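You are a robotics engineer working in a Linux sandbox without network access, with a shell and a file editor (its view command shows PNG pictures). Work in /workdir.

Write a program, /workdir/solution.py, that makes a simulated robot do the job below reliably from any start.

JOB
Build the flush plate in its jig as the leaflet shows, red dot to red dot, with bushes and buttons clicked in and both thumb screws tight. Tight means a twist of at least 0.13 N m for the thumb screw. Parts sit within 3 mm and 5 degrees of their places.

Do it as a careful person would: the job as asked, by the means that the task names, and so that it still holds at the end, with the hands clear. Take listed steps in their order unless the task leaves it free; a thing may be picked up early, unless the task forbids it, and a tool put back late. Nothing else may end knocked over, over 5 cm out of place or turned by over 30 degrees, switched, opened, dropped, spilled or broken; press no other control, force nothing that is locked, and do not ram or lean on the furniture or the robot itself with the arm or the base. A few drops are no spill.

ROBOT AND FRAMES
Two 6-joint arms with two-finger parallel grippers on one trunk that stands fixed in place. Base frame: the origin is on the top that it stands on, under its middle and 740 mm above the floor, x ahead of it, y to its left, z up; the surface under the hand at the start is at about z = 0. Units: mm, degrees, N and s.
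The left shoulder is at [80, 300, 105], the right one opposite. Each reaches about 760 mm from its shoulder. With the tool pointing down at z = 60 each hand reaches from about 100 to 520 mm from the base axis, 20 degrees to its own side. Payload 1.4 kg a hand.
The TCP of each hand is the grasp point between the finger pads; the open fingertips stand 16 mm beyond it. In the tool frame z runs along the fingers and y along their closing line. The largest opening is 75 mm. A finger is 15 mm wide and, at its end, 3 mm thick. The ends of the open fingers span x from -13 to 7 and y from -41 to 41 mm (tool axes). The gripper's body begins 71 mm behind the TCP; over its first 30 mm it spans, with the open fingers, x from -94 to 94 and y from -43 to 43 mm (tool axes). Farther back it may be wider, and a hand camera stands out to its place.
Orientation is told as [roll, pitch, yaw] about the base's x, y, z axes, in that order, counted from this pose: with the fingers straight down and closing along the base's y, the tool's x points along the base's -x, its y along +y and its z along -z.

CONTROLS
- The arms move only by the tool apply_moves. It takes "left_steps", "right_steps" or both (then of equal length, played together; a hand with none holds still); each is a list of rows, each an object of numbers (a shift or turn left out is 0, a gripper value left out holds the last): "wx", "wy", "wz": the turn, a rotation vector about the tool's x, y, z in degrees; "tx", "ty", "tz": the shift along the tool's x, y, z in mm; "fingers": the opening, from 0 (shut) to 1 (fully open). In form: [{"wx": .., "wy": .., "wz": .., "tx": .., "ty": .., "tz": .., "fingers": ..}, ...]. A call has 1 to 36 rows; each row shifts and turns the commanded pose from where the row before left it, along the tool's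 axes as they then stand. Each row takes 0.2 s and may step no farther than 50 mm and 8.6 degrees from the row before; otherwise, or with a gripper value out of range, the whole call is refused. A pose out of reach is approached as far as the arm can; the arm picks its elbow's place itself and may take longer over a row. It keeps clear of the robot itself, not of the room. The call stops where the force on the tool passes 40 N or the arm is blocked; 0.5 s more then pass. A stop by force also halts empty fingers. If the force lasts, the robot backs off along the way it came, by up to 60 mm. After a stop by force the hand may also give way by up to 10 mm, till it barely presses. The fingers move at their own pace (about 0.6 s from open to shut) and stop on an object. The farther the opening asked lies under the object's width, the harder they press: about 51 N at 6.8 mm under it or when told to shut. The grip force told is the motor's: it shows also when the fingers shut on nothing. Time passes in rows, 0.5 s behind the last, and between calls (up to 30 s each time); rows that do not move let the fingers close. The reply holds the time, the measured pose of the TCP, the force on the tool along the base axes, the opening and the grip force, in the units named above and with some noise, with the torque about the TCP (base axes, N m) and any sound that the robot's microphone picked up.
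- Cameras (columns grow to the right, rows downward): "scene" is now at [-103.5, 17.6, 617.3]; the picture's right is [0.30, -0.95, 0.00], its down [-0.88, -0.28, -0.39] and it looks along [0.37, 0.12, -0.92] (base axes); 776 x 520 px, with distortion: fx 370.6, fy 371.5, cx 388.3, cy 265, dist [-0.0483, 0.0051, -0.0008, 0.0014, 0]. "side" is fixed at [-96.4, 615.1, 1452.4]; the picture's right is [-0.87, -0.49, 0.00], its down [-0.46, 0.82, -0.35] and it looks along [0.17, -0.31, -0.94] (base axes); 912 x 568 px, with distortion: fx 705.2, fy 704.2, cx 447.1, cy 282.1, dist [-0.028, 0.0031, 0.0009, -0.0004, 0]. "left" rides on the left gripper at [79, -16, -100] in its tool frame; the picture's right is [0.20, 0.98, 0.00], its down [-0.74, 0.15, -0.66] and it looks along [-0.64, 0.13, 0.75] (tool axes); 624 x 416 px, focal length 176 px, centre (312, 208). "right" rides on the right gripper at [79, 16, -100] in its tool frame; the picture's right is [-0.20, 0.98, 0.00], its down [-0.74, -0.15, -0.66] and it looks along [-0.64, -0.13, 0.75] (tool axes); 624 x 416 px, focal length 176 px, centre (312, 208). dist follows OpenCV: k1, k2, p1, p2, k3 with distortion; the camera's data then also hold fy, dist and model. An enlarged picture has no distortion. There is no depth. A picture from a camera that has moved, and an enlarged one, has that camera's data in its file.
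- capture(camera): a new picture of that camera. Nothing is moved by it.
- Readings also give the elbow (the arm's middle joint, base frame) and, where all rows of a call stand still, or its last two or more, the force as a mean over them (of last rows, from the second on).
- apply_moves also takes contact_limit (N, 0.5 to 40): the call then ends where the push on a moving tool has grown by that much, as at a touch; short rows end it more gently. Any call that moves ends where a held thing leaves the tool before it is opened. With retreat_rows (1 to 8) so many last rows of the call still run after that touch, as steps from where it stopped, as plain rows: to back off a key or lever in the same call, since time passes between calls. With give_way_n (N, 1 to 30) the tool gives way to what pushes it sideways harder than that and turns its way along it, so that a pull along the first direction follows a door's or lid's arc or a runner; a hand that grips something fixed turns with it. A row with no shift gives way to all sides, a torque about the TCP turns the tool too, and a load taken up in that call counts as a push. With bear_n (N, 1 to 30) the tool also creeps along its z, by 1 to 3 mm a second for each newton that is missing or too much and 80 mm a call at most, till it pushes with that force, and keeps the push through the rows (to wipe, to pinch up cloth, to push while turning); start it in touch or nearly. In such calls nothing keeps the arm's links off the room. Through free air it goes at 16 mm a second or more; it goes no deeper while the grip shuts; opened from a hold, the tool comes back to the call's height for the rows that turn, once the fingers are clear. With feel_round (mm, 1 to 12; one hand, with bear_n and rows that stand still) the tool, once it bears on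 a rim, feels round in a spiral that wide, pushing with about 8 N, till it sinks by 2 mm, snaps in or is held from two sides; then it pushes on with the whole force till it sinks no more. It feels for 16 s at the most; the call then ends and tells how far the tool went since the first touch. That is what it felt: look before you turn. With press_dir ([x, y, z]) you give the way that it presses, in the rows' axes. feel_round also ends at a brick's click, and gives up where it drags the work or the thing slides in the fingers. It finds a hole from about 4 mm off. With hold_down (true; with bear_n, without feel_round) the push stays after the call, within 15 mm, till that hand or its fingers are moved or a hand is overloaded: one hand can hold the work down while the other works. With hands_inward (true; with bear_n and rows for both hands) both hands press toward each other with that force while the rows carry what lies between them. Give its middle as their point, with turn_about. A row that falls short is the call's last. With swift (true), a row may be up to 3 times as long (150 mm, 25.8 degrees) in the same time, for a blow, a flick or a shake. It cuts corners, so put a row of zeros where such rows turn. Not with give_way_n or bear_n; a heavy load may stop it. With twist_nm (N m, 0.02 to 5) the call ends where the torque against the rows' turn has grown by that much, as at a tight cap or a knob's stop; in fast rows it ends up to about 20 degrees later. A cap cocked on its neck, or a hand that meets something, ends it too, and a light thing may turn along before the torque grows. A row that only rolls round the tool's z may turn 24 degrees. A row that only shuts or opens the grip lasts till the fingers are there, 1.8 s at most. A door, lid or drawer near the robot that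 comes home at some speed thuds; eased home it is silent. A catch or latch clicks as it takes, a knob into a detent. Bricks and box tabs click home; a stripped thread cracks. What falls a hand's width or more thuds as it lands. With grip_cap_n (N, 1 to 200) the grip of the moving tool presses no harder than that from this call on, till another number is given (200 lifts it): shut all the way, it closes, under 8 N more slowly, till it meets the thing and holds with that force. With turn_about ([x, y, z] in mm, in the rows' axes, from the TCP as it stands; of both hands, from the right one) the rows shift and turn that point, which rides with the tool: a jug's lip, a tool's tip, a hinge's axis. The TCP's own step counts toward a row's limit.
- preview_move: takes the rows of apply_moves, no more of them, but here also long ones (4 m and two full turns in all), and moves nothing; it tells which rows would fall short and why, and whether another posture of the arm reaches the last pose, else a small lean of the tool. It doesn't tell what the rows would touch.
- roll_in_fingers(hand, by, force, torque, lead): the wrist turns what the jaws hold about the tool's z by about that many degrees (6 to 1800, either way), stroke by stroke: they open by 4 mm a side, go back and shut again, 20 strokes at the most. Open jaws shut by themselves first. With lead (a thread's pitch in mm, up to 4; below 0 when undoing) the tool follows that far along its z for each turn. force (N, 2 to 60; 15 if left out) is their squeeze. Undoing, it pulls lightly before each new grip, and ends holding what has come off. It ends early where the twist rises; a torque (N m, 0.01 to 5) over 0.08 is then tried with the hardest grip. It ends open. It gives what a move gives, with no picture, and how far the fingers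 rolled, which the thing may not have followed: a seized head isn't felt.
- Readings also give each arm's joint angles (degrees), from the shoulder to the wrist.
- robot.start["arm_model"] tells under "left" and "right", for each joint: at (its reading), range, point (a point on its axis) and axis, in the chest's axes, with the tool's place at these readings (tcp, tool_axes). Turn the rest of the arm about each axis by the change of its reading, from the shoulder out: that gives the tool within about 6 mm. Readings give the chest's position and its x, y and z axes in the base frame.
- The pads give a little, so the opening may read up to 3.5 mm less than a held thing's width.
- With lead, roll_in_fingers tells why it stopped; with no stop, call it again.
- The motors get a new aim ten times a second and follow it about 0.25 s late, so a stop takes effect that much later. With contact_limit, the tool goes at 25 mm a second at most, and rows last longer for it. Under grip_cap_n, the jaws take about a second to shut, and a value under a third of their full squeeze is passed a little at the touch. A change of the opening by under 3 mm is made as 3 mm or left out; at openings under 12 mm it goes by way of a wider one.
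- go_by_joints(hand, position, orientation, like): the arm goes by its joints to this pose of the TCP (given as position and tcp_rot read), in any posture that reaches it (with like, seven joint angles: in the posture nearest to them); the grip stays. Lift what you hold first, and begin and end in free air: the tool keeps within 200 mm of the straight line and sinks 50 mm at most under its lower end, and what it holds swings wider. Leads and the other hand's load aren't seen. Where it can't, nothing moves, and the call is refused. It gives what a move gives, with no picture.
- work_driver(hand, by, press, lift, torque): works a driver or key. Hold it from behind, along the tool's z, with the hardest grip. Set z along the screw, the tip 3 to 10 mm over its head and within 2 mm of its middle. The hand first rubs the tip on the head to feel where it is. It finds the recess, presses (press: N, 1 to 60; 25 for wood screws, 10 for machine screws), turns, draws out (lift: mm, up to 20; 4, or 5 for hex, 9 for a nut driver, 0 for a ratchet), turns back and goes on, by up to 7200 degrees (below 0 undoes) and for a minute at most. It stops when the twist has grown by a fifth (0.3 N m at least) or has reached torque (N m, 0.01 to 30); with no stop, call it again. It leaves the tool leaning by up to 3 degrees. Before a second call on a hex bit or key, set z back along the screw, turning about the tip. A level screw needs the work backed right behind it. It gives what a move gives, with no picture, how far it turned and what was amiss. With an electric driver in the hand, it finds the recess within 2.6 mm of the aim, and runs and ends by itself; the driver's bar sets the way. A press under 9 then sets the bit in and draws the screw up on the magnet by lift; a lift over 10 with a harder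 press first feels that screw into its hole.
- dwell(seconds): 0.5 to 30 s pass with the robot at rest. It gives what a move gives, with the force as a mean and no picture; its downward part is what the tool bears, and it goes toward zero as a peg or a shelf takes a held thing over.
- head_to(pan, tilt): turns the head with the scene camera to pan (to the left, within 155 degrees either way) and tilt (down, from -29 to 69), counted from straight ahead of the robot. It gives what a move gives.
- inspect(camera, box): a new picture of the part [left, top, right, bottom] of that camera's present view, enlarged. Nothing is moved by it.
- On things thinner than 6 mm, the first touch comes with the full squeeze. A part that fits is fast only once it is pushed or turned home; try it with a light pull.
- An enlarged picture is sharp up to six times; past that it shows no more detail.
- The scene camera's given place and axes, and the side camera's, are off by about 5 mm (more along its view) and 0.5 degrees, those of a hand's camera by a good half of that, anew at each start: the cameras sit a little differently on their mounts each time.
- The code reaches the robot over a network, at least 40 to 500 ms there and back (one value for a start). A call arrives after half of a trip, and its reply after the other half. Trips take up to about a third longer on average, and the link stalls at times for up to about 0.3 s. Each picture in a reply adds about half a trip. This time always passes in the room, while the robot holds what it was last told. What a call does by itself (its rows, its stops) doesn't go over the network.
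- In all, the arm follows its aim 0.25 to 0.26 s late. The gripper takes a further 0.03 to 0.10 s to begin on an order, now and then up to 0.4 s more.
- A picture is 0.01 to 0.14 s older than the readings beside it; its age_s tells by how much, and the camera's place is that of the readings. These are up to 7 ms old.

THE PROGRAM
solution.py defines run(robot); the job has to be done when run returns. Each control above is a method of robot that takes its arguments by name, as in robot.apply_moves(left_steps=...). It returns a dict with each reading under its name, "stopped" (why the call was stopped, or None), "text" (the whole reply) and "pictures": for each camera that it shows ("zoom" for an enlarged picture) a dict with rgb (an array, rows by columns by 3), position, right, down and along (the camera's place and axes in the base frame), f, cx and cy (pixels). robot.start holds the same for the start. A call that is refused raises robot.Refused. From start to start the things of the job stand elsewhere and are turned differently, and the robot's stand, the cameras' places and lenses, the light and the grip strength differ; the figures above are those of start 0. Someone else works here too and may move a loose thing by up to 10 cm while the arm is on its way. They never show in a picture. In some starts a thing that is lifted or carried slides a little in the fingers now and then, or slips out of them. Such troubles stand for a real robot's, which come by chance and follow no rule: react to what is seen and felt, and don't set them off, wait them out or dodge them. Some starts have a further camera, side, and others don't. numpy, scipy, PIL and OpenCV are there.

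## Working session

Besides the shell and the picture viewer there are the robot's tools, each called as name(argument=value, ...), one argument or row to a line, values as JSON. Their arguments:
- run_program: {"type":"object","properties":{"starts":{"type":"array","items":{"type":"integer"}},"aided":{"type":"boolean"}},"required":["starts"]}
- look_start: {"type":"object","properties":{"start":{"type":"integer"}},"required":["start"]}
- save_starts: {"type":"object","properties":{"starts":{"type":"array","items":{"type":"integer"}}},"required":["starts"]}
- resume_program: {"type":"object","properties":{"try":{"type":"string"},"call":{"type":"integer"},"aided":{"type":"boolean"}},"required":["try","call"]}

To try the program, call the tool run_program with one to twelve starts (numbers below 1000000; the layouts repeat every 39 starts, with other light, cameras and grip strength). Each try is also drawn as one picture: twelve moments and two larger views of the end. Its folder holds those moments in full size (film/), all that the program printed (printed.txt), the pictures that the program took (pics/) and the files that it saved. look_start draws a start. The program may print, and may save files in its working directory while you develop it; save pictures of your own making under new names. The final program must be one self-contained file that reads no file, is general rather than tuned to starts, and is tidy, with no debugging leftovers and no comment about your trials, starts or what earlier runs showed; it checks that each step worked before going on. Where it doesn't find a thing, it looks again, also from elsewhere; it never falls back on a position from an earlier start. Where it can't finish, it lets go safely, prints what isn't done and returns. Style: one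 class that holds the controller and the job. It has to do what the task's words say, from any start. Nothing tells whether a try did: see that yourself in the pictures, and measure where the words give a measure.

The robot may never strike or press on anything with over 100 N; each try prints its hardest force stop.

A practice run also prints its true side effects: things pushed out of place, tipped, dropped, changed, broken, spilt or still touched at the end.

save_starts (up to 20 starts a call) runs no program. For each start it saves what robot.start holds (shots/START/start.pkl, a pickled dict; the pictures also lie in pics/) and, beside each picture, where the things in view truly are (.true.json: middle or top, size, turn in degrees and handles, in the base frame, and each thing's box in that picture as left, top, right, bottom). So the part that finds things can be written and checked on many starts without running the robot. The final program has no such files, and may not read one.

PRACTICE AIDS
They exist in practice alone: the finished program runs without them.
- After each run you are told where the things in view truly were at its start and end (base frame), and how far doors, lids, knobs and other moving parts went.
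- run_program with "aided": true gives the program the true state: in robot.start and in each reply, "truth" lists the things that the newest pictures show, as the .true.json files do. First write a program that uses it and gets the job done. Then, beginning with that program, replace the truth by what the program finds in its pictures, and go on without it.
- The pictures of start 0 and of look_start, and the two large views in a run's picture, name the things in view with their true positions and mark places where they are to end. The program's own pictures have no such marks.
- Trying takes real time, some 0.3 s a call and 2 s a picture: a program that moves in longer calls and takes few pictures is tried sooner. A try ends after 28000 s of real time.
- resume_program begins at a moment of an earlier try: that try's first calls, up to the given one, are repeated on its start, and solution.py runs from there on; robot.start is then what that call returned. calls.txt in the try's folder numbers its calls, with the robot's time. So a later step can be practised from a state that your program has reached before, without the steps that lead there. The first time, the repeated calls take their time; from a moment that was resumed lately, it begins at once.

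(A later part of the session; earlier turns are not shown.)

View /workdir/v/a.png

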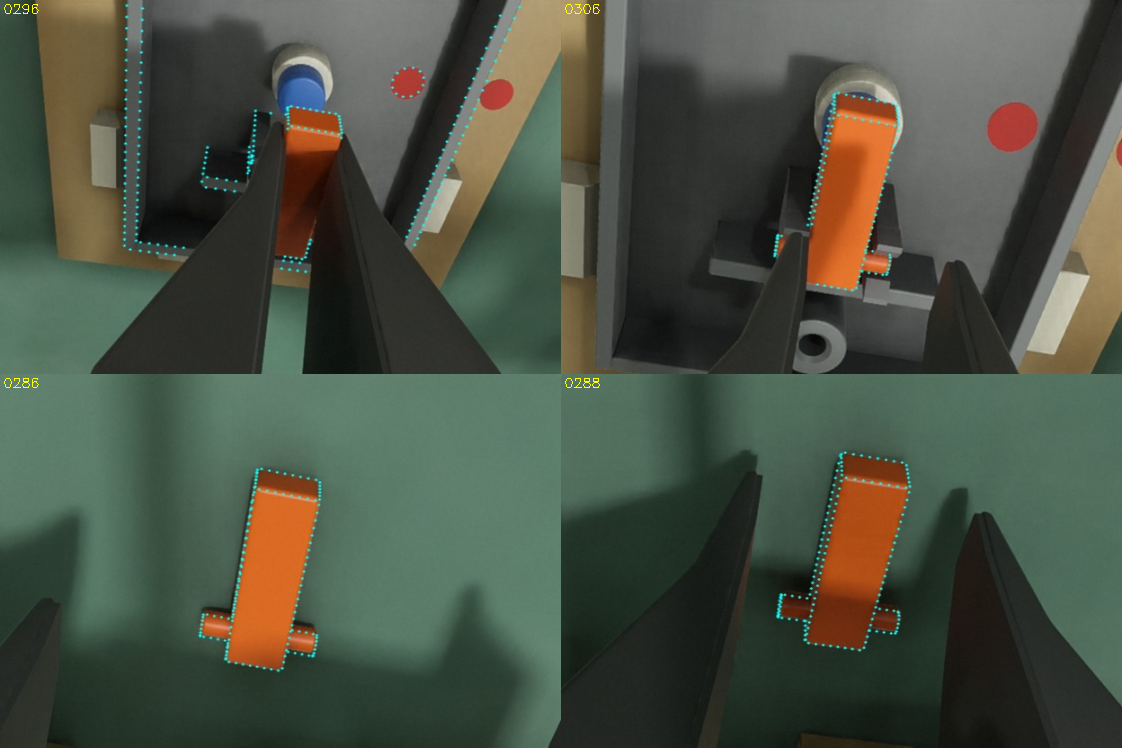

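```bash
cd /workdir; wc -l src/*.py dev/*.py; cat src/a_head.py src/b_robot.py src/c_parts.py
```

```text
   148 src/a_head.py
   122 src/b_robot.py
   183 src/c_parts.py
   188 src/d_vision.py
   376 src/e_class.py
   278 src/f_move.py
   289 src/g_job.py
    47 dev/ba.py
     3 dev/build.py
   121 dev/ex.py
   122 dev/hooks.py
    13 dev/lay.py
    12 dev/mont.py
    58 dev/off.py
    13 dev/p1.py
    11 dev/p2.py
    21 dev/p3.py
    10 dev/p4.py
    68 dev/ref.py
    13 dev/t1.py
    10 dev/t10.py
     5 dev/t11.py
    13 dev/t2.py
    15 dev/t3.py
    25 dev/t4.py
    29 dev/t5.py
    28 dev/t6.py
    25 dev/t7.py
    54 dev/t8.py
    29 dev/t9.py
   182 dev/vis.py
  2511 total
"""Builds the flush plate in its jig with a two-armed robot.

Every part has a solid model. The models are fitted to the edges in the
pictures, and one Kalman filter keeps the poses of the parts together with the
errors of the arms and the cameras. Grasps and paths are planned against a
height map of what has been found. Lengths are in mm, angles in degrees, and a
pose is a 4 x 4 matrix.
"""
from itertools import product
from types import SimpleNamespace

import cv2
import numpy as np
from numpy.linalg import cholesky, inv, norm
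from scipy.ndimage import gaussian_filter1d
from scipy.spatial import ConvexHull
from scipy.spatial.transform import Rotation

X, Y, Z = 0, 1, 2


# Poses

def about(axis, degrees):
    """The pose (or poses) turned about one axis."""
    angle = np.radians(np.asarray(degrees, float))
    i, j = (axis + 1) % 3, (axis + 2) % 3
    T = np.tile(np.eye(4), angle.shape + (1, 1))
    T[..., i, i] = T[..., j, j] = np.cos(angle)
    T[..., j, i], T[..., i, j] = np.sin(angle), -np.sin(angle)
    return T


def shift(x=0.0, y=0.0, z=0.0):
    """The pose (or poses) shifted without a turn."""
    offset = np.stack(np.broadcast_arrays(x, y, z), -1)
    T = np.tile(np.eye(4), offset.shape[:-1] + (1, 1))
    T[..., :3, 3] = offset
    return T


def pose(position, rotation):
    T = shift(*position)
    T[:3, :3] = rotation
    return T


def from_twist(twist):
    """The pose of a twist: a shift followed by a rotation vector."""
    return pose(twist[:3], Rotation.from_rotvec(twist[3:], degrees=True).as_matrix())


def to_twist(T):
    return np.r_[T[:3, 3], Rotation.from_matrix(T[:3, :3]).as_rotvec(degrees=True)]


def adjoint(T):
    """Carries a small twist from the frame T into the frame that T is given in."""
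    R = T[:3, :3]
    return np.block([[R, np.radians(np.cross(T[:3, 3], R.T).T)], [np.zeros((3, 3)), R]])


def carry(T, points):
    """The points (n x 3) under the pose or poses T."""
    return np.asarray(points, float) @ np.swapaxes(T[..., :3, :3], -1, -2) + T[..., None, :3, 3]


def from_segment(points, start, end):
    """Distances of points from the line segment between start and end."""
    line = end - start
    share = np.clip(((points - start) * line).sum(-1) / (line * line).sum(-1), 0, 1)
    return norm(points - start - share[..., None] * line, axis=-1)


# Solid models: unions of convex solids, each given by its corners

def box(x0, x1, y0, y1, z0, z1):
    return np.array(list(product((x0, x1), (y0, y1), (z0, z1))), float)


def lathe(profile, x=0.0, y=0.0, sides=24):
    """A round solid about a vertical axis, from (radius, height) pairs."""
    angle = np.arange(sides) * 2 * np.pi / sides
    ring = np.c_[np.cos(angle), np.sin(angle), 0 * angle] * 2 / (1 + np.cos(np.pi / sides))
    return np.vstack([radius * ring + (x, y, z) for radius, z in profile])


def capsule(start, end, radius):
    corners = np.array([c for c in product((-1, 0, 1), repeat=3) if any(c)])
    ball = radius * corners / norm(corners, axis=1)[:, None]
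    return np.vstack([ball + start, ball + end])


def planes_of(solid):
    planes = ConvexHull(solid).equations
    return planes[np.unique(np.round(planes, 3) + 0.0, axis=0, return_index=True)[1]]


def model_of(solids, rings=(), step=4.0):
    """Samples the edges of the solids and of level circles (x, y, z, radius).

    An edge sample holds its point, its direction, the normals of its two
    faces, whether it is sharp, and its weight.
    """
    rows = []
    for solid in solids:
        hull = ConvexHull(solid)
        for i, k in product(range(len(hull.neighbors)), range(3)):
            j = hull.neighbors[i, k]
            one, other = hull.equations[[i, j], :3]
            if j > i and one @ other < 0.9999:
                a, b = solid[np.delete(hull.simplices[i], k)]
                length = norm(b - a)
                count = max(1, round(length / step))
                tail = np.r_[(b - a) / length, one, other, one @ other < 0.85, min(1, length / step)]
                rows += [np.r_[a + (b - a) * (n + 0.5) / count, tail] for n in range(count)]
    edges = np.array(rows)
    hulls = [planes_of(solid) for solid in solids]
    for hull, (one, other) in product(hulls, ((6, 9), (9, 6))):
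        probe = edges[:, :3] + 0.2 * edges[:, one:one + 3] - 0.1 * edges[:, other:other + 3]
        edges = edges[(probe @ hull[:, :3].T + hull[:, 3]).max(1) > 0]
    rows = list(edges)
    for x, y, z, radius in rings:
        for a in np.linspace(0, 2 * np.pi, max(12, round(2 * np.pi * radius / step)), endpoint=False):
            c, s = np.cos(a), np.sin(a)
            rows.append(np.r_[x + radius * c, y + radius * s, z, -s, c, 0, 0, 0, 1, 0, 0, 1, 1, 1])
    corners = np.vstack(solids)
    middle = (corners.min(0) + corners.max(0)) / 2
    return SimpleNamespace(solids=solids, hulls=hulls, edges=np.array(rows), corners=corners,
                           middle=middle, radius=norm(corners - middle, axis=1).max())


def hidden(points, eye, hulls):
    """Which points lie behind one of the hulls, as seen from the eye."""
    result = np.zeros(len(points), bool)
    for hull in hulls:
        near = points @ hull[:, :3].T + hull[:, 3] + 0.15
        far = hull[:, :3] @ eye + hull[:, 3] + 0.15
        if (far < 0).all():
            continue
        with np.errstate(divide="ignore", invalid="ignore"):
            crossing = near / (near - far)
        enter = np.where((near > 0) & (far <= 0), crossing, 0).max(1)
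        leave = np.where((near <= 0) & (far > 0), crossing, 1).min(1)
        result |= (enter < leave) & ~((near > 0) & (far > 0)).any(1)
    return result


# The robot

HANDS = ("left", "right")
OTHER = {"left": "right", "right": "left"}
SIDE = {"left": 1, "right": -1}
BASE = {hand: np.array([60.0, 300.0 * side, 105.0]) for hand, side in SIDE.items()}
DOWN = about(Y, 180)
TOOL = DOWN @ shift(44, 0, 166.2)
# Each joint: its place in the link before it, its axis, and its angle at zero.
JOINTS = (((0, 0, 0), Z, 0), ((20, 0, 0), Y, 0), ((0, 0, 264), Y, -90),
          ((245, 0, 60), Y, -90), ((0, 0, -74), X, 0), ((0, 0, 0), Z, 0))
LIMITS = np.array([(-146, 146), (-88, 118), (28, 175), (-84, 84), (-86, 86), (-118, 118)], float)
# How far each joint trails its command through friction, and its stiffness in N mm a degree.
DRAG = np.array([0.13, 0.3, 0.25, 0.27, 0.32, 0.3])
STIFFNESS = np.repeat([1400.0, 175.0], 3)
MAST = np.array([(0, 0, 0), (-155, 0, 600)], float)
FULL_OPENING = 75.0
FINGER_TIP = 14.3
# A finger's sections: z, the x of its slanted back, and the y of its two faces.
FINGER = ((FINGER_TIP, -5.1, 0.1, 2.9), (-2.1, -19, 0.1, 5.45), (-13.8, -29.7, 0.9, 7.6),
          (-36.1, -49.5, 2.2, 16.7), (-68, -82, 3.5, 26))
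PALM = box(-94, 12, -48, 48, -130, -68)
# Balls (x, y, z, radius) that enclose the open hand, its camera and the wrist.
HAND_BALLS = np.array([(5, 44, -5, 15), (5, -44, -5, 15), (-9, 46, -57, 29), (-9, -46, -57, 29),
                       (-66, 29, -76, 42), (-66, -29, -76, 42), (-10, 0, -95, 46),
                       (82, -17, -116, 26), (-48, 0, -168, 50)], float)


def frames_of(hand, joints):
    """The poses of the six links and of the tool, for one posture or many."""
    T, frames = shift(*BASE[hand]), []
    for n, (place, axis, zero) in enumerate(JOINTS):
        T = T @ shift(*place) @ about(axis, joints[..., n] + zero)
        frames.append(T)
    return frames + [T @ TOOL]


def joints_for(hand, tool):
    """The elbow-up posture for a tool pose (or poses); NaN where it is too far."""
    wrist = tool @ inv(TOOL)
    x, y, z = np.moveaxis(wrist[..., :3, 3] - BASE[hand], -1, 0)
    swing = np.degrees(np.arctan2(y, x))
    R = about(Z, -swing) @ wrist
    pitch = np.arctan2(R[..., 0, 2], R[..., 2, 2])
    out, up = np.hypot(x, y) - 20 + 74 * np.sin(pitch), z + 74 * np.cos(pitch)
    span = np.hypot(out, up)
    cosine = (264 ** 2 + span ** 2 - 245 ** 2 - 60 ** 2) / (2 * 264 * span)
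    lean = np.arctan2(out, up) - np.arccos(np.where(np.abs(cosine) < 1, cosine, np.nan))
    forearm = np.arctan2(264 * np.cos(lean) - up, out - 264 * np.sin(lean)) + np.arctan2(60, 245)
    rest = (lean, forearm - lean + np.pi / 2, pitch - forearm + np.pi / 2,
            -np.arcsin(np.clip(R[..., 1, 2], -1, 1)), np.arctan2(R[..., 1, 0], R[..., 1, 1]))
    return np.stack([swing, *np.degrees(rest)], -1)


def swings_of(frames, T):
    """The twist in the frame T for one degree of each joint, by columns."""
    return np.array([adjoint(inv(T) @ frame)[:, 3 + axis] for frame, (_, axis, _) in zip(frames, JOINTS)]).T


def finger_lines(side, opening):
    """A finger's corners, by section from the tip back, by back or front edge, by face."""
    return np.array([[[(x, side * (opening / 2 + y), z) for y in (inner, outer)] for x in (back, 6.3)]
                     for z, back, inner, outer in FINGER])


def fingers_of(opening):
    """The solids of both fingers, those at the tips first."""
    return [finger_lines(side, opening)[n:n + 2].reshape(-1, 3) for n in range(4) for side in (1, -1)]


def camera_housing(hand):
    return box(50, 108, -16 * SIDE[hand] - 22, -16 * SIDE[hand] + 22, -135, -85)


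def finger_points(opening):
    """Points that cover the outlines of both fingers, closest together at the tips."""
    points = []
    for side, face in product((1, -1), (0, 0.5, 1)):
        lines = finger_lines(side, opening)
        outline = lines[:, :, 0] * (1 - face) + lines[:, :, 1] * face
        points.append(np.linspace(*outline[0], 5))
        for n in range(2 if face == 0.5 else 0, 4):
            points += list(np.linspace(outline[n], outline[n + 1], (7, 5, 7, 8)[n])[1:])
    return np.vstack(points)


def body_points(hand):
    """Points that cover the edges of the palm and of the camera's housing."""
    return model_of([PALM, camera_housing(hand)], step=14).edges[:, :3]


def balls_of(hand, frames):
    """The centres and radii of balls that enclose the hand, the forearm and the upper arm."""
    shoulder, elbow, wrist = (frame[..., None, :3, 3] for frame in frames[1:4])
    share = np.linspace(0, 1, 5)[:, None]
    centres = (carry(frames[6], HAND_BALLS[:, :3] * (1, SIDE[hand], 1)),
               wrist + share * (elbow - wrist), elbow + share[1:4] * (shoulder - elbow))
    return np.concatenate(centres, -2), np.r_[HAND_BALLS[:, 3], 45, 42, 42, 50, 55, 45, 40, 40]


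def arm_solids(hand, joints):
    """Solids that generously cover an arm without its fingers."""
    frames = frames_of(hand, joints)
    shoulder, elbow, wrist, hub = (frame[:3, 3] for frame in frames[1:5])
    foot = BASE[hand] * (1, 1, 0)
    return [box(-38, 38, -103, 103, 0, 4) + foot, lathe([(46, 0), (50, 125)], *foot[:2], 12),
            capsule(shoulder, elbow, 48), capsule(elbow, elbow + 0.25 * (wrist - elbow), 66),
            capsule(elbow, wrist, 52), capsule(wrist, hub, 50),
            carry(frames[6], box(-100, 15, -60, 60, -170, -64)), carry(frames[6], camera_housing(hand))]


def own_clearance(hand, frames, centres, radii):
    """How far the hand keeps from its own arm, and the whole arm from the mast."""
    n = len(HAND_BALLS)
    beyond = np.abs(centres[..., :n, :] - BASE[hand] * (1, 1, 0) + (13.5, 0, 0)) - (19, 65, 55)
    base = norm(np.maximum(beyond, 0), axis=-1) - 29.5
    upper_arm = from_segment(centres[..., :n, :], *(f[..., None, :3, 3] for f in frames[1:3])) - 36
    foot = from_segment(centres, np.array([0, 0, -20.0]), np.array([0, 0, 41.0])) - 51
    mast = np.minimum(from_segment(centres, *MAST) - 30, foot)
    return np.minimum((np.minimum(base, upper_arm) - radii[:n]).min(-1), (mast - radii).min(-1))


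# The parts. In the frame's axes x runs from the large compartment, by the red dot, to the small one.

JIG_TOP, RACK_TOP, FLOOR, PLATE_TOP = 18.0, 30.0, 4.0, 28.0
PEGS = list(product((-14, 40), (-18, 18)))
RACK_PEGS = [(x, 24) for x in (-100, -60, -20, 20)]


def jig_model():
    solids = [box(-160, 160, -80, 80, 0, JIG_TOP)]
    stop = [(out, JIG_TOP + up) for out, up in ((0, 0), (0, 7), (4, 11), (12, 11), (12, 0))]
    for a, b in product((-1, 1), repeat=2):
        solids.append(np.array([(100 * a + d, b * (50.6 + out), z) for d in (-12, 12) for out, z in stop]))
        solids.append(np.array([(a * (130.6 + out), 30 * b + d, z) for d in (-9, 9) for out, z in stop]))
    return model_of(solids, [(62, 0, JIG_TOP, 9), (-62, 0, JIG_TOP, 9), (-60, -66, JIG_TOP, 5.4)])


def rack_model():
    holes = [(-100 + 40 * n, -24, RACK_TOP, 6.6 if n < 2 else 3.7) for n in range(6)]
    pegs = [lathe([(4.3, RACK_TOP), (4.3, RACK_TOP + 11), (2.2, RACK_TOP + 15)], x, y, 12) for x, y in RACK_PEGS]
    model = model_of([box(-125, 125, -48, 48, 0, RACK_TOP)] + pegs, holes, 3)
    model.edges = model.edges[model.edges[:, Z] <= RACK_TOP]
    return model


def frame_model():
    solids = [box(-130, 130, -50, 50, 0, FLOOR), box(13.5, 20.5, -46, 46, 0, 22)]
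    solids += [lathe([(4.3, 0), (4.3, 15), (2.2, 19)], x, y, 16) for x, y in PEGS]
    rings = [(-60, -34, FLOOR, 5)]
    for a in (-1, 1):
        solids += [box(-130, 130, 46 * a, 50 * a, 0, 22), box(126 * a, 130 * a, -46, 46, 0, 22),
                   box(94.6 * a, 98.6 * a, -26, 26, 0, 22), lathe([(8, 0), (8, 22)], 114 * a)]
        rings += [(62 * a, 0, FLOOR, 6.5), (114 * a, 0, 22, 3.2)]
        for b in (-1, 1):
            solids.append(box(78 * a, 92 * a, 7 * b, 12 * b, 0, 25))
            prong = ((3, 25), (3, 30), (5.7, 33), (7, 33), (7, 25))
            solids += [np.array([(85 * a + c * out, b * y, z) for y in (7, 12) for out, z in prong]) for c in (-1, 1)]
    return model_of(solids, rings, 3)


def plate_model():
    solids = [box(-135, -98, -30, 30, 8, 14), box(12, 22, -30, 30, 8, 14), box(98, 135, -30, 30, 8, 14)]
    for a in (-1, 1):
        solids += [box(-135, 135, 30 * a, 51 * a, 8, 14), box(-135, 135, 51 * a, 55 * a, 0, 14),
                   box(131 * a, 135 * a, -51, 51, 0, 14)]
    return model_of(solids, [(114, 0, 14, 3.7), (-114, 0, 14, 3.7)])


def grasps_of(points, headings, width, tilts, depths, cost=0.0):
    """Tool poses in a part's frame that pinch it at a point, so far above the finger tips.

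    The tool closes level, across the heading, and tilts about its closing line.
    """
    grasps = []
    for point, heading, tilt, depth, side in product(points, headings, tilts, depths, (0.5, 3.0)):
        T = shift(*point) @ about(Z, heading) @ DOWN @ about(Y, tilt) @ shift(-side, 0, depth - FINGER_TIP)
        grasps.append(SimpleNamespace(T=T, width=width, cost=cost + 0.2 * (max(depths) - depth) + 0.1 * side))
    return grasps


def pierces(points, model):
    return any(((points @ hull[:, :3].T + hull[:, 3]).max(1) < 0).any() for hull in model.hulls)


def kind_of(model, colour, rests, grasps=(), spins=1, entry=0, early=0, squeeze=30, support=0.45, merit=0.66,
            hangs=False, dot=None):
    """A kind of part.

    rests: the ways it can lie on a level surface; spins: its symmetry about z;
    entry: how far it goes straight down into its place; early: how far above
    its place it may be let go; squeeze: the grip in N; support: the share of
    its edges that a picture of it shows at least; hangs: whether it can stand
    with its shank in a hole; dot: where its red dot is.
    """
    grasps = [grasp for grasp in grasps if not pierces(carry(grasp.T, finger_points(grasp.width + 1.5)), model)]
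    rests = [shift(*-carry(T, [model.middle])[0, :2], -carry(T, model.corners)[:, Z].min()) @ T for T in rests]
    return SimpleNamespace(model=model, colour=colour, rests=rests, spins=about(Z, np.arange(0, 360, 360 / spins)),
                           grasps=np.array([g.T for g in grasps]), widths=np.array([g.width for g in grasps]),
                           costs=np.array([g.cost for g in grasps]), entry=entry, early=early, squeeze=squeeze,
                           support=support, merit=merit, hangs=hangs, dot=dot)


def all_kinds():
    up, over, lying = np.eye(4), about(Y, 180), about(Y, 90)
    some, any_tilt = np.arange(-45, 46, 7.5), np.arange(-180, 180, 7.5)
    across, along = (0, 180), (90, 270)
    bush = model_of([lathe([(9, 0), (9, 10)]), lathe([(4.6, -8), (6, -5), (6, 0)])], [(0, 0, 8.5, 3.5)], 1.5)
    bush.hulls[0] = planes_of(lathe([(9, 0), (9, 8.5)]))
    rod = model_of([lathe([(7, 0), (7, 9)]), lathe([(1.4, -26), (3, -23), (3, 0)], sides=16)], step=1.5)
    screw = model_of([lathe([(11, 0), (11, 12)]), lathe([(1.4, -18), (3, -16), (3, 0)], sides=16)], step=1.5)
    spring = model_of([lathe([(7, 0), (7, 31)])], [(0, 0, 31, 5.5)], 1.5)
    pins = carry(about(X, 90), lathe([(2.3, -12), (2.3, 12)], sides=16))
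    rocker = model_of([box(-33.2, 4.8, -6, 6, -4.5, 4.5), pins], step=1.5)
    kinds = {
        "jig": kind_of(jig_model(), "wood", [up], dot=(-60, -66, JIG_TOP)),
        "rack": kind_of(rack_model(), "wood", [up]),
        "frame": kind_of(frame_model(), "grey", [up],
                         grasps_of([(17, 0, 16)], along, 7, some, (7,))
                         + grasps_of([(-3, -48, 16), (-3, 48, 16)], across, 4, some, (6,), 3),
                         entry=12, squeeze=60, dot=(-60, -34, FLOOR)),
        "plate": kind_of(plate_model(), "grey", [up],
                         grasps_of([(17, 0, 11)], along, 10, some, (6,))
                         + grasps_of(product((-35, 0, 17), (-42.5, 42.5), (9,)), across, 25, some, (5,), 3),
                         entry=14, squeeze=60),
        "bush": kind_of(bush, "grey", [up, over, lying], grasps_of([(0, 0, 7.5)], (0,), 18, any_tilt, (3, 4)),
                        spins=24, entry=8, squeeze=60, hangs=True),
        "rocker": kind_of(rocker, "orange", [up],
                          grasps_of([(-21, 0, 2.5), (-26, 0, 2.5)], across, 12, some, (2, 3.5, 5))
                          + grasps_of([(-14.2, 0, 2.5)], along, 38, some, (2, 3.5, 5), 2), entry=8, merit=0.55),
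        "spring": kind_of(spring, "grey", [up, lying], grasps_of([(0, 0, 26)], (0,), 14, any_tilt, (3.5, 5)),
                          spins=24, entry=15, early=5, squeeze=20, support=0.35),
        "screw": kind_of(screw, "grey", [lying, over],
                         grasps_of([(0, 0, 6)], (0,), 22, any_tilt, (3.5, 5.5))
                         + grasps_of([(0, 0, -9)], (0,), 6, any_tilt, (3.5, 5), 1.5),
                         spins=24, entry=7, support=0.35, merit=0.44, hangs=True),
    }
    for colour in ("blue", "green"):
        kinds[colour + " rod"] = kind_of(
            rod, colour, [about(Y, 80), over],
            grasps_of([(0, 0, 4.5)], (0,), 14, any_tilt, (2.5, 3.5, 5))
            + grasps_of([(0, 0, -9)], (0,), 6, any_tilt, (2, 3.5), 1.5),
            spins=24, entry=26, early=12, merit=0.55, hangs=True)
    for size, half in (("large", 54.5), ("small", 37.5)):
        kinds[size + " button"] = kind_of(
            model_of([box(-half, half, -29.5, 29.5, 0, 16)], step=3), "grey", [up],
            grasps_of([(0, 0, 13)], (0,), 59, some, (3, 4.5)), spins=2, entry=8, squeeze=40)
    return kinds


def rests_of(kind, step, hanging=False):
    """The poses in which a part can stand at the origin, turned in steps of so many degrees."""
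    poses = []
    for rest in kind.rests + ([np.eye(4)] if hanging else []):
        period = 360 / len(kind.spins) if abs(rest[Z, Z]) > 0.9 else 360
        poses += list(about(Z, np.arange(0, period if period > 90 else 1, step)) @ rest)
    return poses


def resting(kind, sideways=50.0, turn=30.0):
    """The doubt of a part's pose on a level surface."""
    tilt = np.degrees(0.4 / kind.model.radius)
    return sideways, sideways, 0.3, tilt, tilt, turn


KINDS = all_kinds()
# Kinds that look alike from afar are told apart together, the big ones first.
LOOKALIKES = (("jig", "rack"), ("frame", "plate", "large button", "small button"), ("bush", "screw", "spring"),
              ("rocker",), ("blue rod",), ("green rod",))
# The leaflet's steps: a part and its place in the frame (the frame's own is in the jig).
STEPS = ([("frame", shift(z=JIG_TOP))]
         + [("bush", shift(x, 0, FLOOR)) for x in (-62, 62)]
         + [("blue rod", shift(-62, 0, FLOOR + 10)), ("green rod", shift(62, 0, FLOOR + 10))]
         + [("rocker", about(Z, turn) @ shift(85, 0, 27.5)) for turn in (180, 0)]
         + [("spring", shift(x, y, FLOOR)) for x, y in PEGS]
         + [("plate", shift(z=PLATE_TOP - 14))]
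         + [("screw", shift(x, 0, 38)) for x in (-114, 114)]
         + [("large button", shift(-43, 0, 24)), ("small button", shift(60, 0, 24))])

# The maps of the room, seen from above.
CELL = 5
ROOM_X, ROOM_Y = np.arange(-500, 1100, CELL), np.arange(-1300, 1300, CELL)
CORNER = np.array([ROOM_X[0], ROOM_Y[0]])


def read_map(grid, points, cell=1):
    """The values of a map of the room under the points."""
    at = np.rint((points[..., :2] - CORNER) / cell).astype(int)
    return grid[np.clip(at[..., Y], 0, grid.shape[0] - 1), np.clip(at[..., X], 0, grid.shape[1] - 1)]


def disc(diameter):
    return cv2.getStructuringElement(cv2.MORPH_ELLIPSE, (diameter // CELL | 1,) * 2)


SLACK = (0.3, 0.3, 0.35, 0.5, 0.5, 0.5)
PICTURE_NOISE = (0.12, 0.12, 0.12, 0.05, 0.05, 0.05)
IN_HAND = (0.7, 0.3, 0.7, 1.2, 1.5, 1.2)
SLIDE = (0.3, 0.3, 0.3, 0.5, 0.5, 0.5)
DETOUR = 2.5
HOVER = 55
PECKS = ((0, 0), (0, 0), (1.5, 1.5), (-1.5, -1.5), (1.5, -1.5), (-1.5, 1.5), (3, 0), (-3, 0), (0, 3), (0, -3))
FOLDED = np.array([0, -35, 120, 70, 0, 0], float)
```

```bash
cd /workdir; cat src/d_vision.py
```

```text
# Pictures

# Typical logarithms of red over green and of blue over green.
COLOURS = dict(table=(-0.3, -0.13), grey=(-0.01, -0.03), wood=(0.17, -0.38), orange=(0.68, -0.78),
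               red=(1.1, 0.0), blue=(-0.55, 0.45), green=(-0.72, -0.52))


def chroma_of(rgb):
    level = np.log(cv2.GaussianBlur(rgb.astype(np.float32), (0, 0), 0.8) + 8)
    return level[..., ::2] - level[..., 1:2]


def colour_cast(rgb):
    """How a camera tints its pictures, judged by the table."""
    off = (chroma_of(rgb) - COLOURS["table"]).reshape(-1, 2)
    cast = np.zeros(2)
    for _ in range(3):
        near = off[norm(off - cast, axis=1) < 0.13]
        cast = np.median(near, axis=0) if len(near) > 2000 else cast
    return cast


def view_of(picture, camera, cast):
    """A picture with its lens, its given pose, its tones for edges and its colour classes."""
    u, _, vt = np.linalg.svd(np.c_[picture["right"], picture["down"], picture["along"]])
    rgb = picture["rgb"]
    mix = np.array([(0.3, 0.45, 0.25), (1.2, -1.2, 0), (0.5, 0.5, -1)], np.float32)
    hues = (np.array(list(COLOURS.values())) + cast).astype(np.float32)
    return SimpleNamespace(
        camera=camera, given=pose(picture["position"], u @ vt), size=np.array(rgb.shape[1::-1]),
        focus=np.array([picture["f"], picture.get("fy", picture["f"])]),
        centre=np.array([picture["cx"], picture["cy"]]) - 0.5, radial=picture.get("dist", (0, 0))[:2],
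        tone=cv2.GaussianBlur(rgb.astype(np.float32), (0, 0), 0.6) @ mix.T,
        classes=(chroma_of(rgb) @ hues.T - (hues * hues).sum(1) / 2).argmax(2))


def coloured(view, colour):
    return view.classes == list(COLOURS).index(colour)


def project(view, points):
    """Pixel coordinates of points in the base frame."""
    local = (points - view.eye[:3, 3]) @ view.eye[:3, :3]
    ray = np.clip(local[..., :2] / np.maximum(local[..., 2:], 1e-3), -20, 20)
    square = np.minimum((ray * ray).sum(-1, keepdims=True), 4)
    return view.centre + view.focus * ray * (1 + view.radial[0] * square + view.radial[1] * square ** 2)


def sample(image, pixels):
    pixels = pixels.astype(np.float32)
    return cv2.remap(np.asarray(image, np.float32), pixels[..., 0], pixels[..., 1], cv2.INTER_LINEAR)


def fill(image, points, value, margin=0):
    """Paints the convex hull of points (in pixels), widened by the margin."""
    outline = cv2.convexHull(np.round(points * 16).astype(np.int32))
    cv2.fillConvexPoly(image, outline, value, cv2.LINE_8, 4)
    if margin:
        cv2.polylines(image, [outline], True, value, round(2 * margin), cv2.LINE_8, 4)


def level_grid(xs, ys, z):
    return np.stack(np.broadcast_arrays(xs[None], ys[:, None], z), -1).astype(float)


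def visible_edges(view, model, T, blockers):
    edges = model.edges
    eye = (inv(T) @ view.eye)[:3, 3]
    one, other = (((eye - edges[:, :3]) * edges[:, n:n + 3]).sum(1) > 0 for n in (6, 9))
    pixels = project(view, carry(T, edges[:, :3]))
    inside = ((pixels > 5) & (pixels < view.size - 6)).all(1)
    edges = edges[((one != other) | (one & (edges[:, 12] > 0))) & inside]
    edges = edges[~hidden(edges[:, :3], eye, model.hulls)]
    return edges[~hidden(carry(T, edges[:, :3]), view.eye[:3, 3], blockers)]


def edge_slopes(view, edges, T):
    """Each edge's pixel, its normal there, and how far a twist of the model moves it."""
    points = carry(T, edges[:, :3])
    pixels = project(view, points)
    along = project(view, points + 0.1 * edges[:, 3:6] @ T[:3, :3].T) - pixels
    across = along[:, ::-1] * (1, -1) / (norm(along, axis=1)[:, None] + 1e-9)
    slope = 100 * ((project(view, points + 0.01 * T[:3, :3].T[:, None]) - pixels) * across).sum(2).T
    return pixels, across, np.c_[slope, np.radians(np.cross(edges[:, :3], slope))]


def edge_peaks(view, pixels, across, span):
    """The strength (0 to 1) and exact offset of the picture's edges along each normal."""
    line = pixels[:, None] + np.arange(-span - 2, span + 3)[:, None] * across[:, None]
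    line = np.clip(line, 1.5, view.size - 2.5)
    strips = [sample(view.tone, line + n * across[:, None, ::-1] * (1, -1)) for n in (-1.5, 0, 1.5)]
    tone = sum(strips) / 3
    aslant = norm(strips[2] - strips[0], axis=2)[:, 1:-1] / 3
    step = np.maximum(norm(tone[:, 2:] - tone[:, :-2], axis=2) / 2 - 0.7 * aslant, 0)
    before, here, after = step[:, :-2], step[:, 1:-1], step[:, 2:]
    peak = (here > before) & (here >= after)
    offset = np.where(peak, (before - after) / np.minimum(2 * (before + after) - 4 * here, -1e-9), 0)
    contrast = (here / (tone[:, 2:-2, 0] + 12)) ** 2
    return peak * contrast / (contrast + 0.025 ** 2), np.arange(-span, span + 1) + offset


def search_edges(view, edges, T, basis, reach):
    """Tries random twists, ever finer, for the one that puts most edges on the picture's."""
    random = np.random.default_rng(0)
    edges = edges[random.permutation(len(edges))[:400]]
    pixels, across, slopes = edge_slopes(view, edges, T)
    slopes = slopes @ basis.T
    bounds = np.eye(6) + (basis / reach) @ (basis / reach).T
    scatter = cholesky(inv(bounds))
    spread = np.sqrt(((slopes @ scatter) ** 2).sum(1).mean())
    span, blur = int(np.clip(3.5 * spread, 6, 110)), max(1.0, spread / 4)
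    strength = edge_peaks(view, pixels, across, span)[0]
    weight = edges[:, 13] / edges[:, 13].sum()
    tries = np.vstack([np.zeros(6), random.normal(size=(1500, 6)) @ scatter.T])
    while True:
        soft = np.minimum(gaussian_filter1d(strength, blur, mode="constant") * blur * 2.5, 1)
        at = np.clip(np.rint(tries @ slopes.T).astype(int) + span, 0, 2 * span)
        score = soft[np.arange(len(edges)), at] @ weight - 0.004 * (tries @ bounds * tries).sum(1)
        best = tries[np.argsort(-score)[:12]]
        if blur <= 1:
            return best[0]
        scatter = cholesky(inv(slopes.T @ slopes * 6 / len(slopes) / blur ** 2 + 4 * bounds))
        tries = np.vstack([best, np.repeat(best, 50, 0) + random.normal(size=(600, 6)) @ scatter.T])
        blur = max(1.0, blur * 0.75)


def fit_edges(view, model, start, doubt, blockers, reach):
    """Fits a model to a picture, from a pose whose twist has the covariance doubt.

    The twist found (x) and its covariance are in units of the rows of basis;
    support is the share of the visible edges that the picture bears out.
    """
    basis = cholesky(doubt).T
    fit = SimpleNamespace(T=start, basis=basis, x=np.zeros(6), covariance=np.eye(6), support=0.0, seen=0.0)
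    edges = visible_edges(view, model, start, blockers)
    if len(edges) < 12:
        return fit
    swivel = min(np.degrees(reach / model.radius), 12)
    x = search_edges(view, edges, start, basis, np.repeat([reach, swivel], 3))
    edges = visible_edges(view, model, start @ from_twist(x @ basis), blockers)
    if len(edges) < 12:
        return fit
    for width in (3.0, 2.0, 1.4, 1.0):
        pixels, across, slopes = edge_slopes(view, edges, start @ from_twist(x @ basis))
        slopes = slopes @ basis.T
        strength, offsets = edge_peaks(view, pixels, across, 7)
        change = np.zeros(6)
        for _ in range(4):
            likely = strength * np.exp(-0.5 * ((offsets - (slopes @ change)[:, None]) / width) ** 2)
            miss = offsets[np.arange(len(edges)), likely.argmax(1)]
            weight = likely.max(1) * edges[:, 13]
            gain = slopes.T * weight * min(1, 60 / len(edges)) / (0.6 * width) ** 2
            information = gain @ slopes + np.eye(6)
            change = np.linalg.solve(information, gain @ miss - x)
        x = x + change
    fit.T, fit.x, fit.covariance = start @ from_twist(x @ basis), x, inv(information)
    fit.support = weight.sum() / edges[:, 13].sum()
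    fit.seen = edges[:, 13].sum() / visible_edges(view, model, fit.T, ())[:, 13].sum()
    return fit


def match_outline(view, evidence, model, rests, around, reach):
    """Slides the model's outline over the evidence (+1 for, -1 against), seen from above.

    Each rest is a pose at the origin; the best few are given, shifted to where
    they fit, with their scores (1 at most).
    """
    cell = max(0.7, model.radius / 36)
    half, slide = int(1.7 * model.radius / cell) + 6, int(reach / cell) + 1
    steps = np.arange(-half - slide, half + slide + 1) * cell
    patch = sample(evidence, project(view, level_grid(around[0] + steps, around[1] + steps, around[2])))
    ray = view.eye[:3, 3] - around
    rim = cv2.getStructuringElement(cv2.MORPH_ELLIPSE, (9, 9))
    found = []
    for rest in rests:
        inside = np.zeros((2 * half + 1,) * 2, np.uint8)
        for solid in model.solids:
            corners = carry(rest, solid)
            fill(inside, (corners[:, :2] - np.outer(corners[:, 2] - around[2], ray[:2] / ray[2])) / cell + half, 1)
        outside = cv2.dilate(inside, rim) - inside
        template = (inside / inside.sum() - outside / outside.sum()) / 2
        _, score, _, at = cv2.minMaxLoc(cv2.matchTemplate(patch, template.astype(np.float32), cv2.TM_CCORR))
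        found.append((score, shift(*(around[:2] + (np.array(at) - slide) * cell)) @ rest))
    found.sort(key=lambda entry: -entry[0])
    attitudes = {round(T[Z, Z]): (score, T) for score, T in found[:2:-1]}
    return [(score, T) for score, T in found[:3] + list(attitudes.values()) if score > max(0.2, found[0][0] - 0.15)]
```

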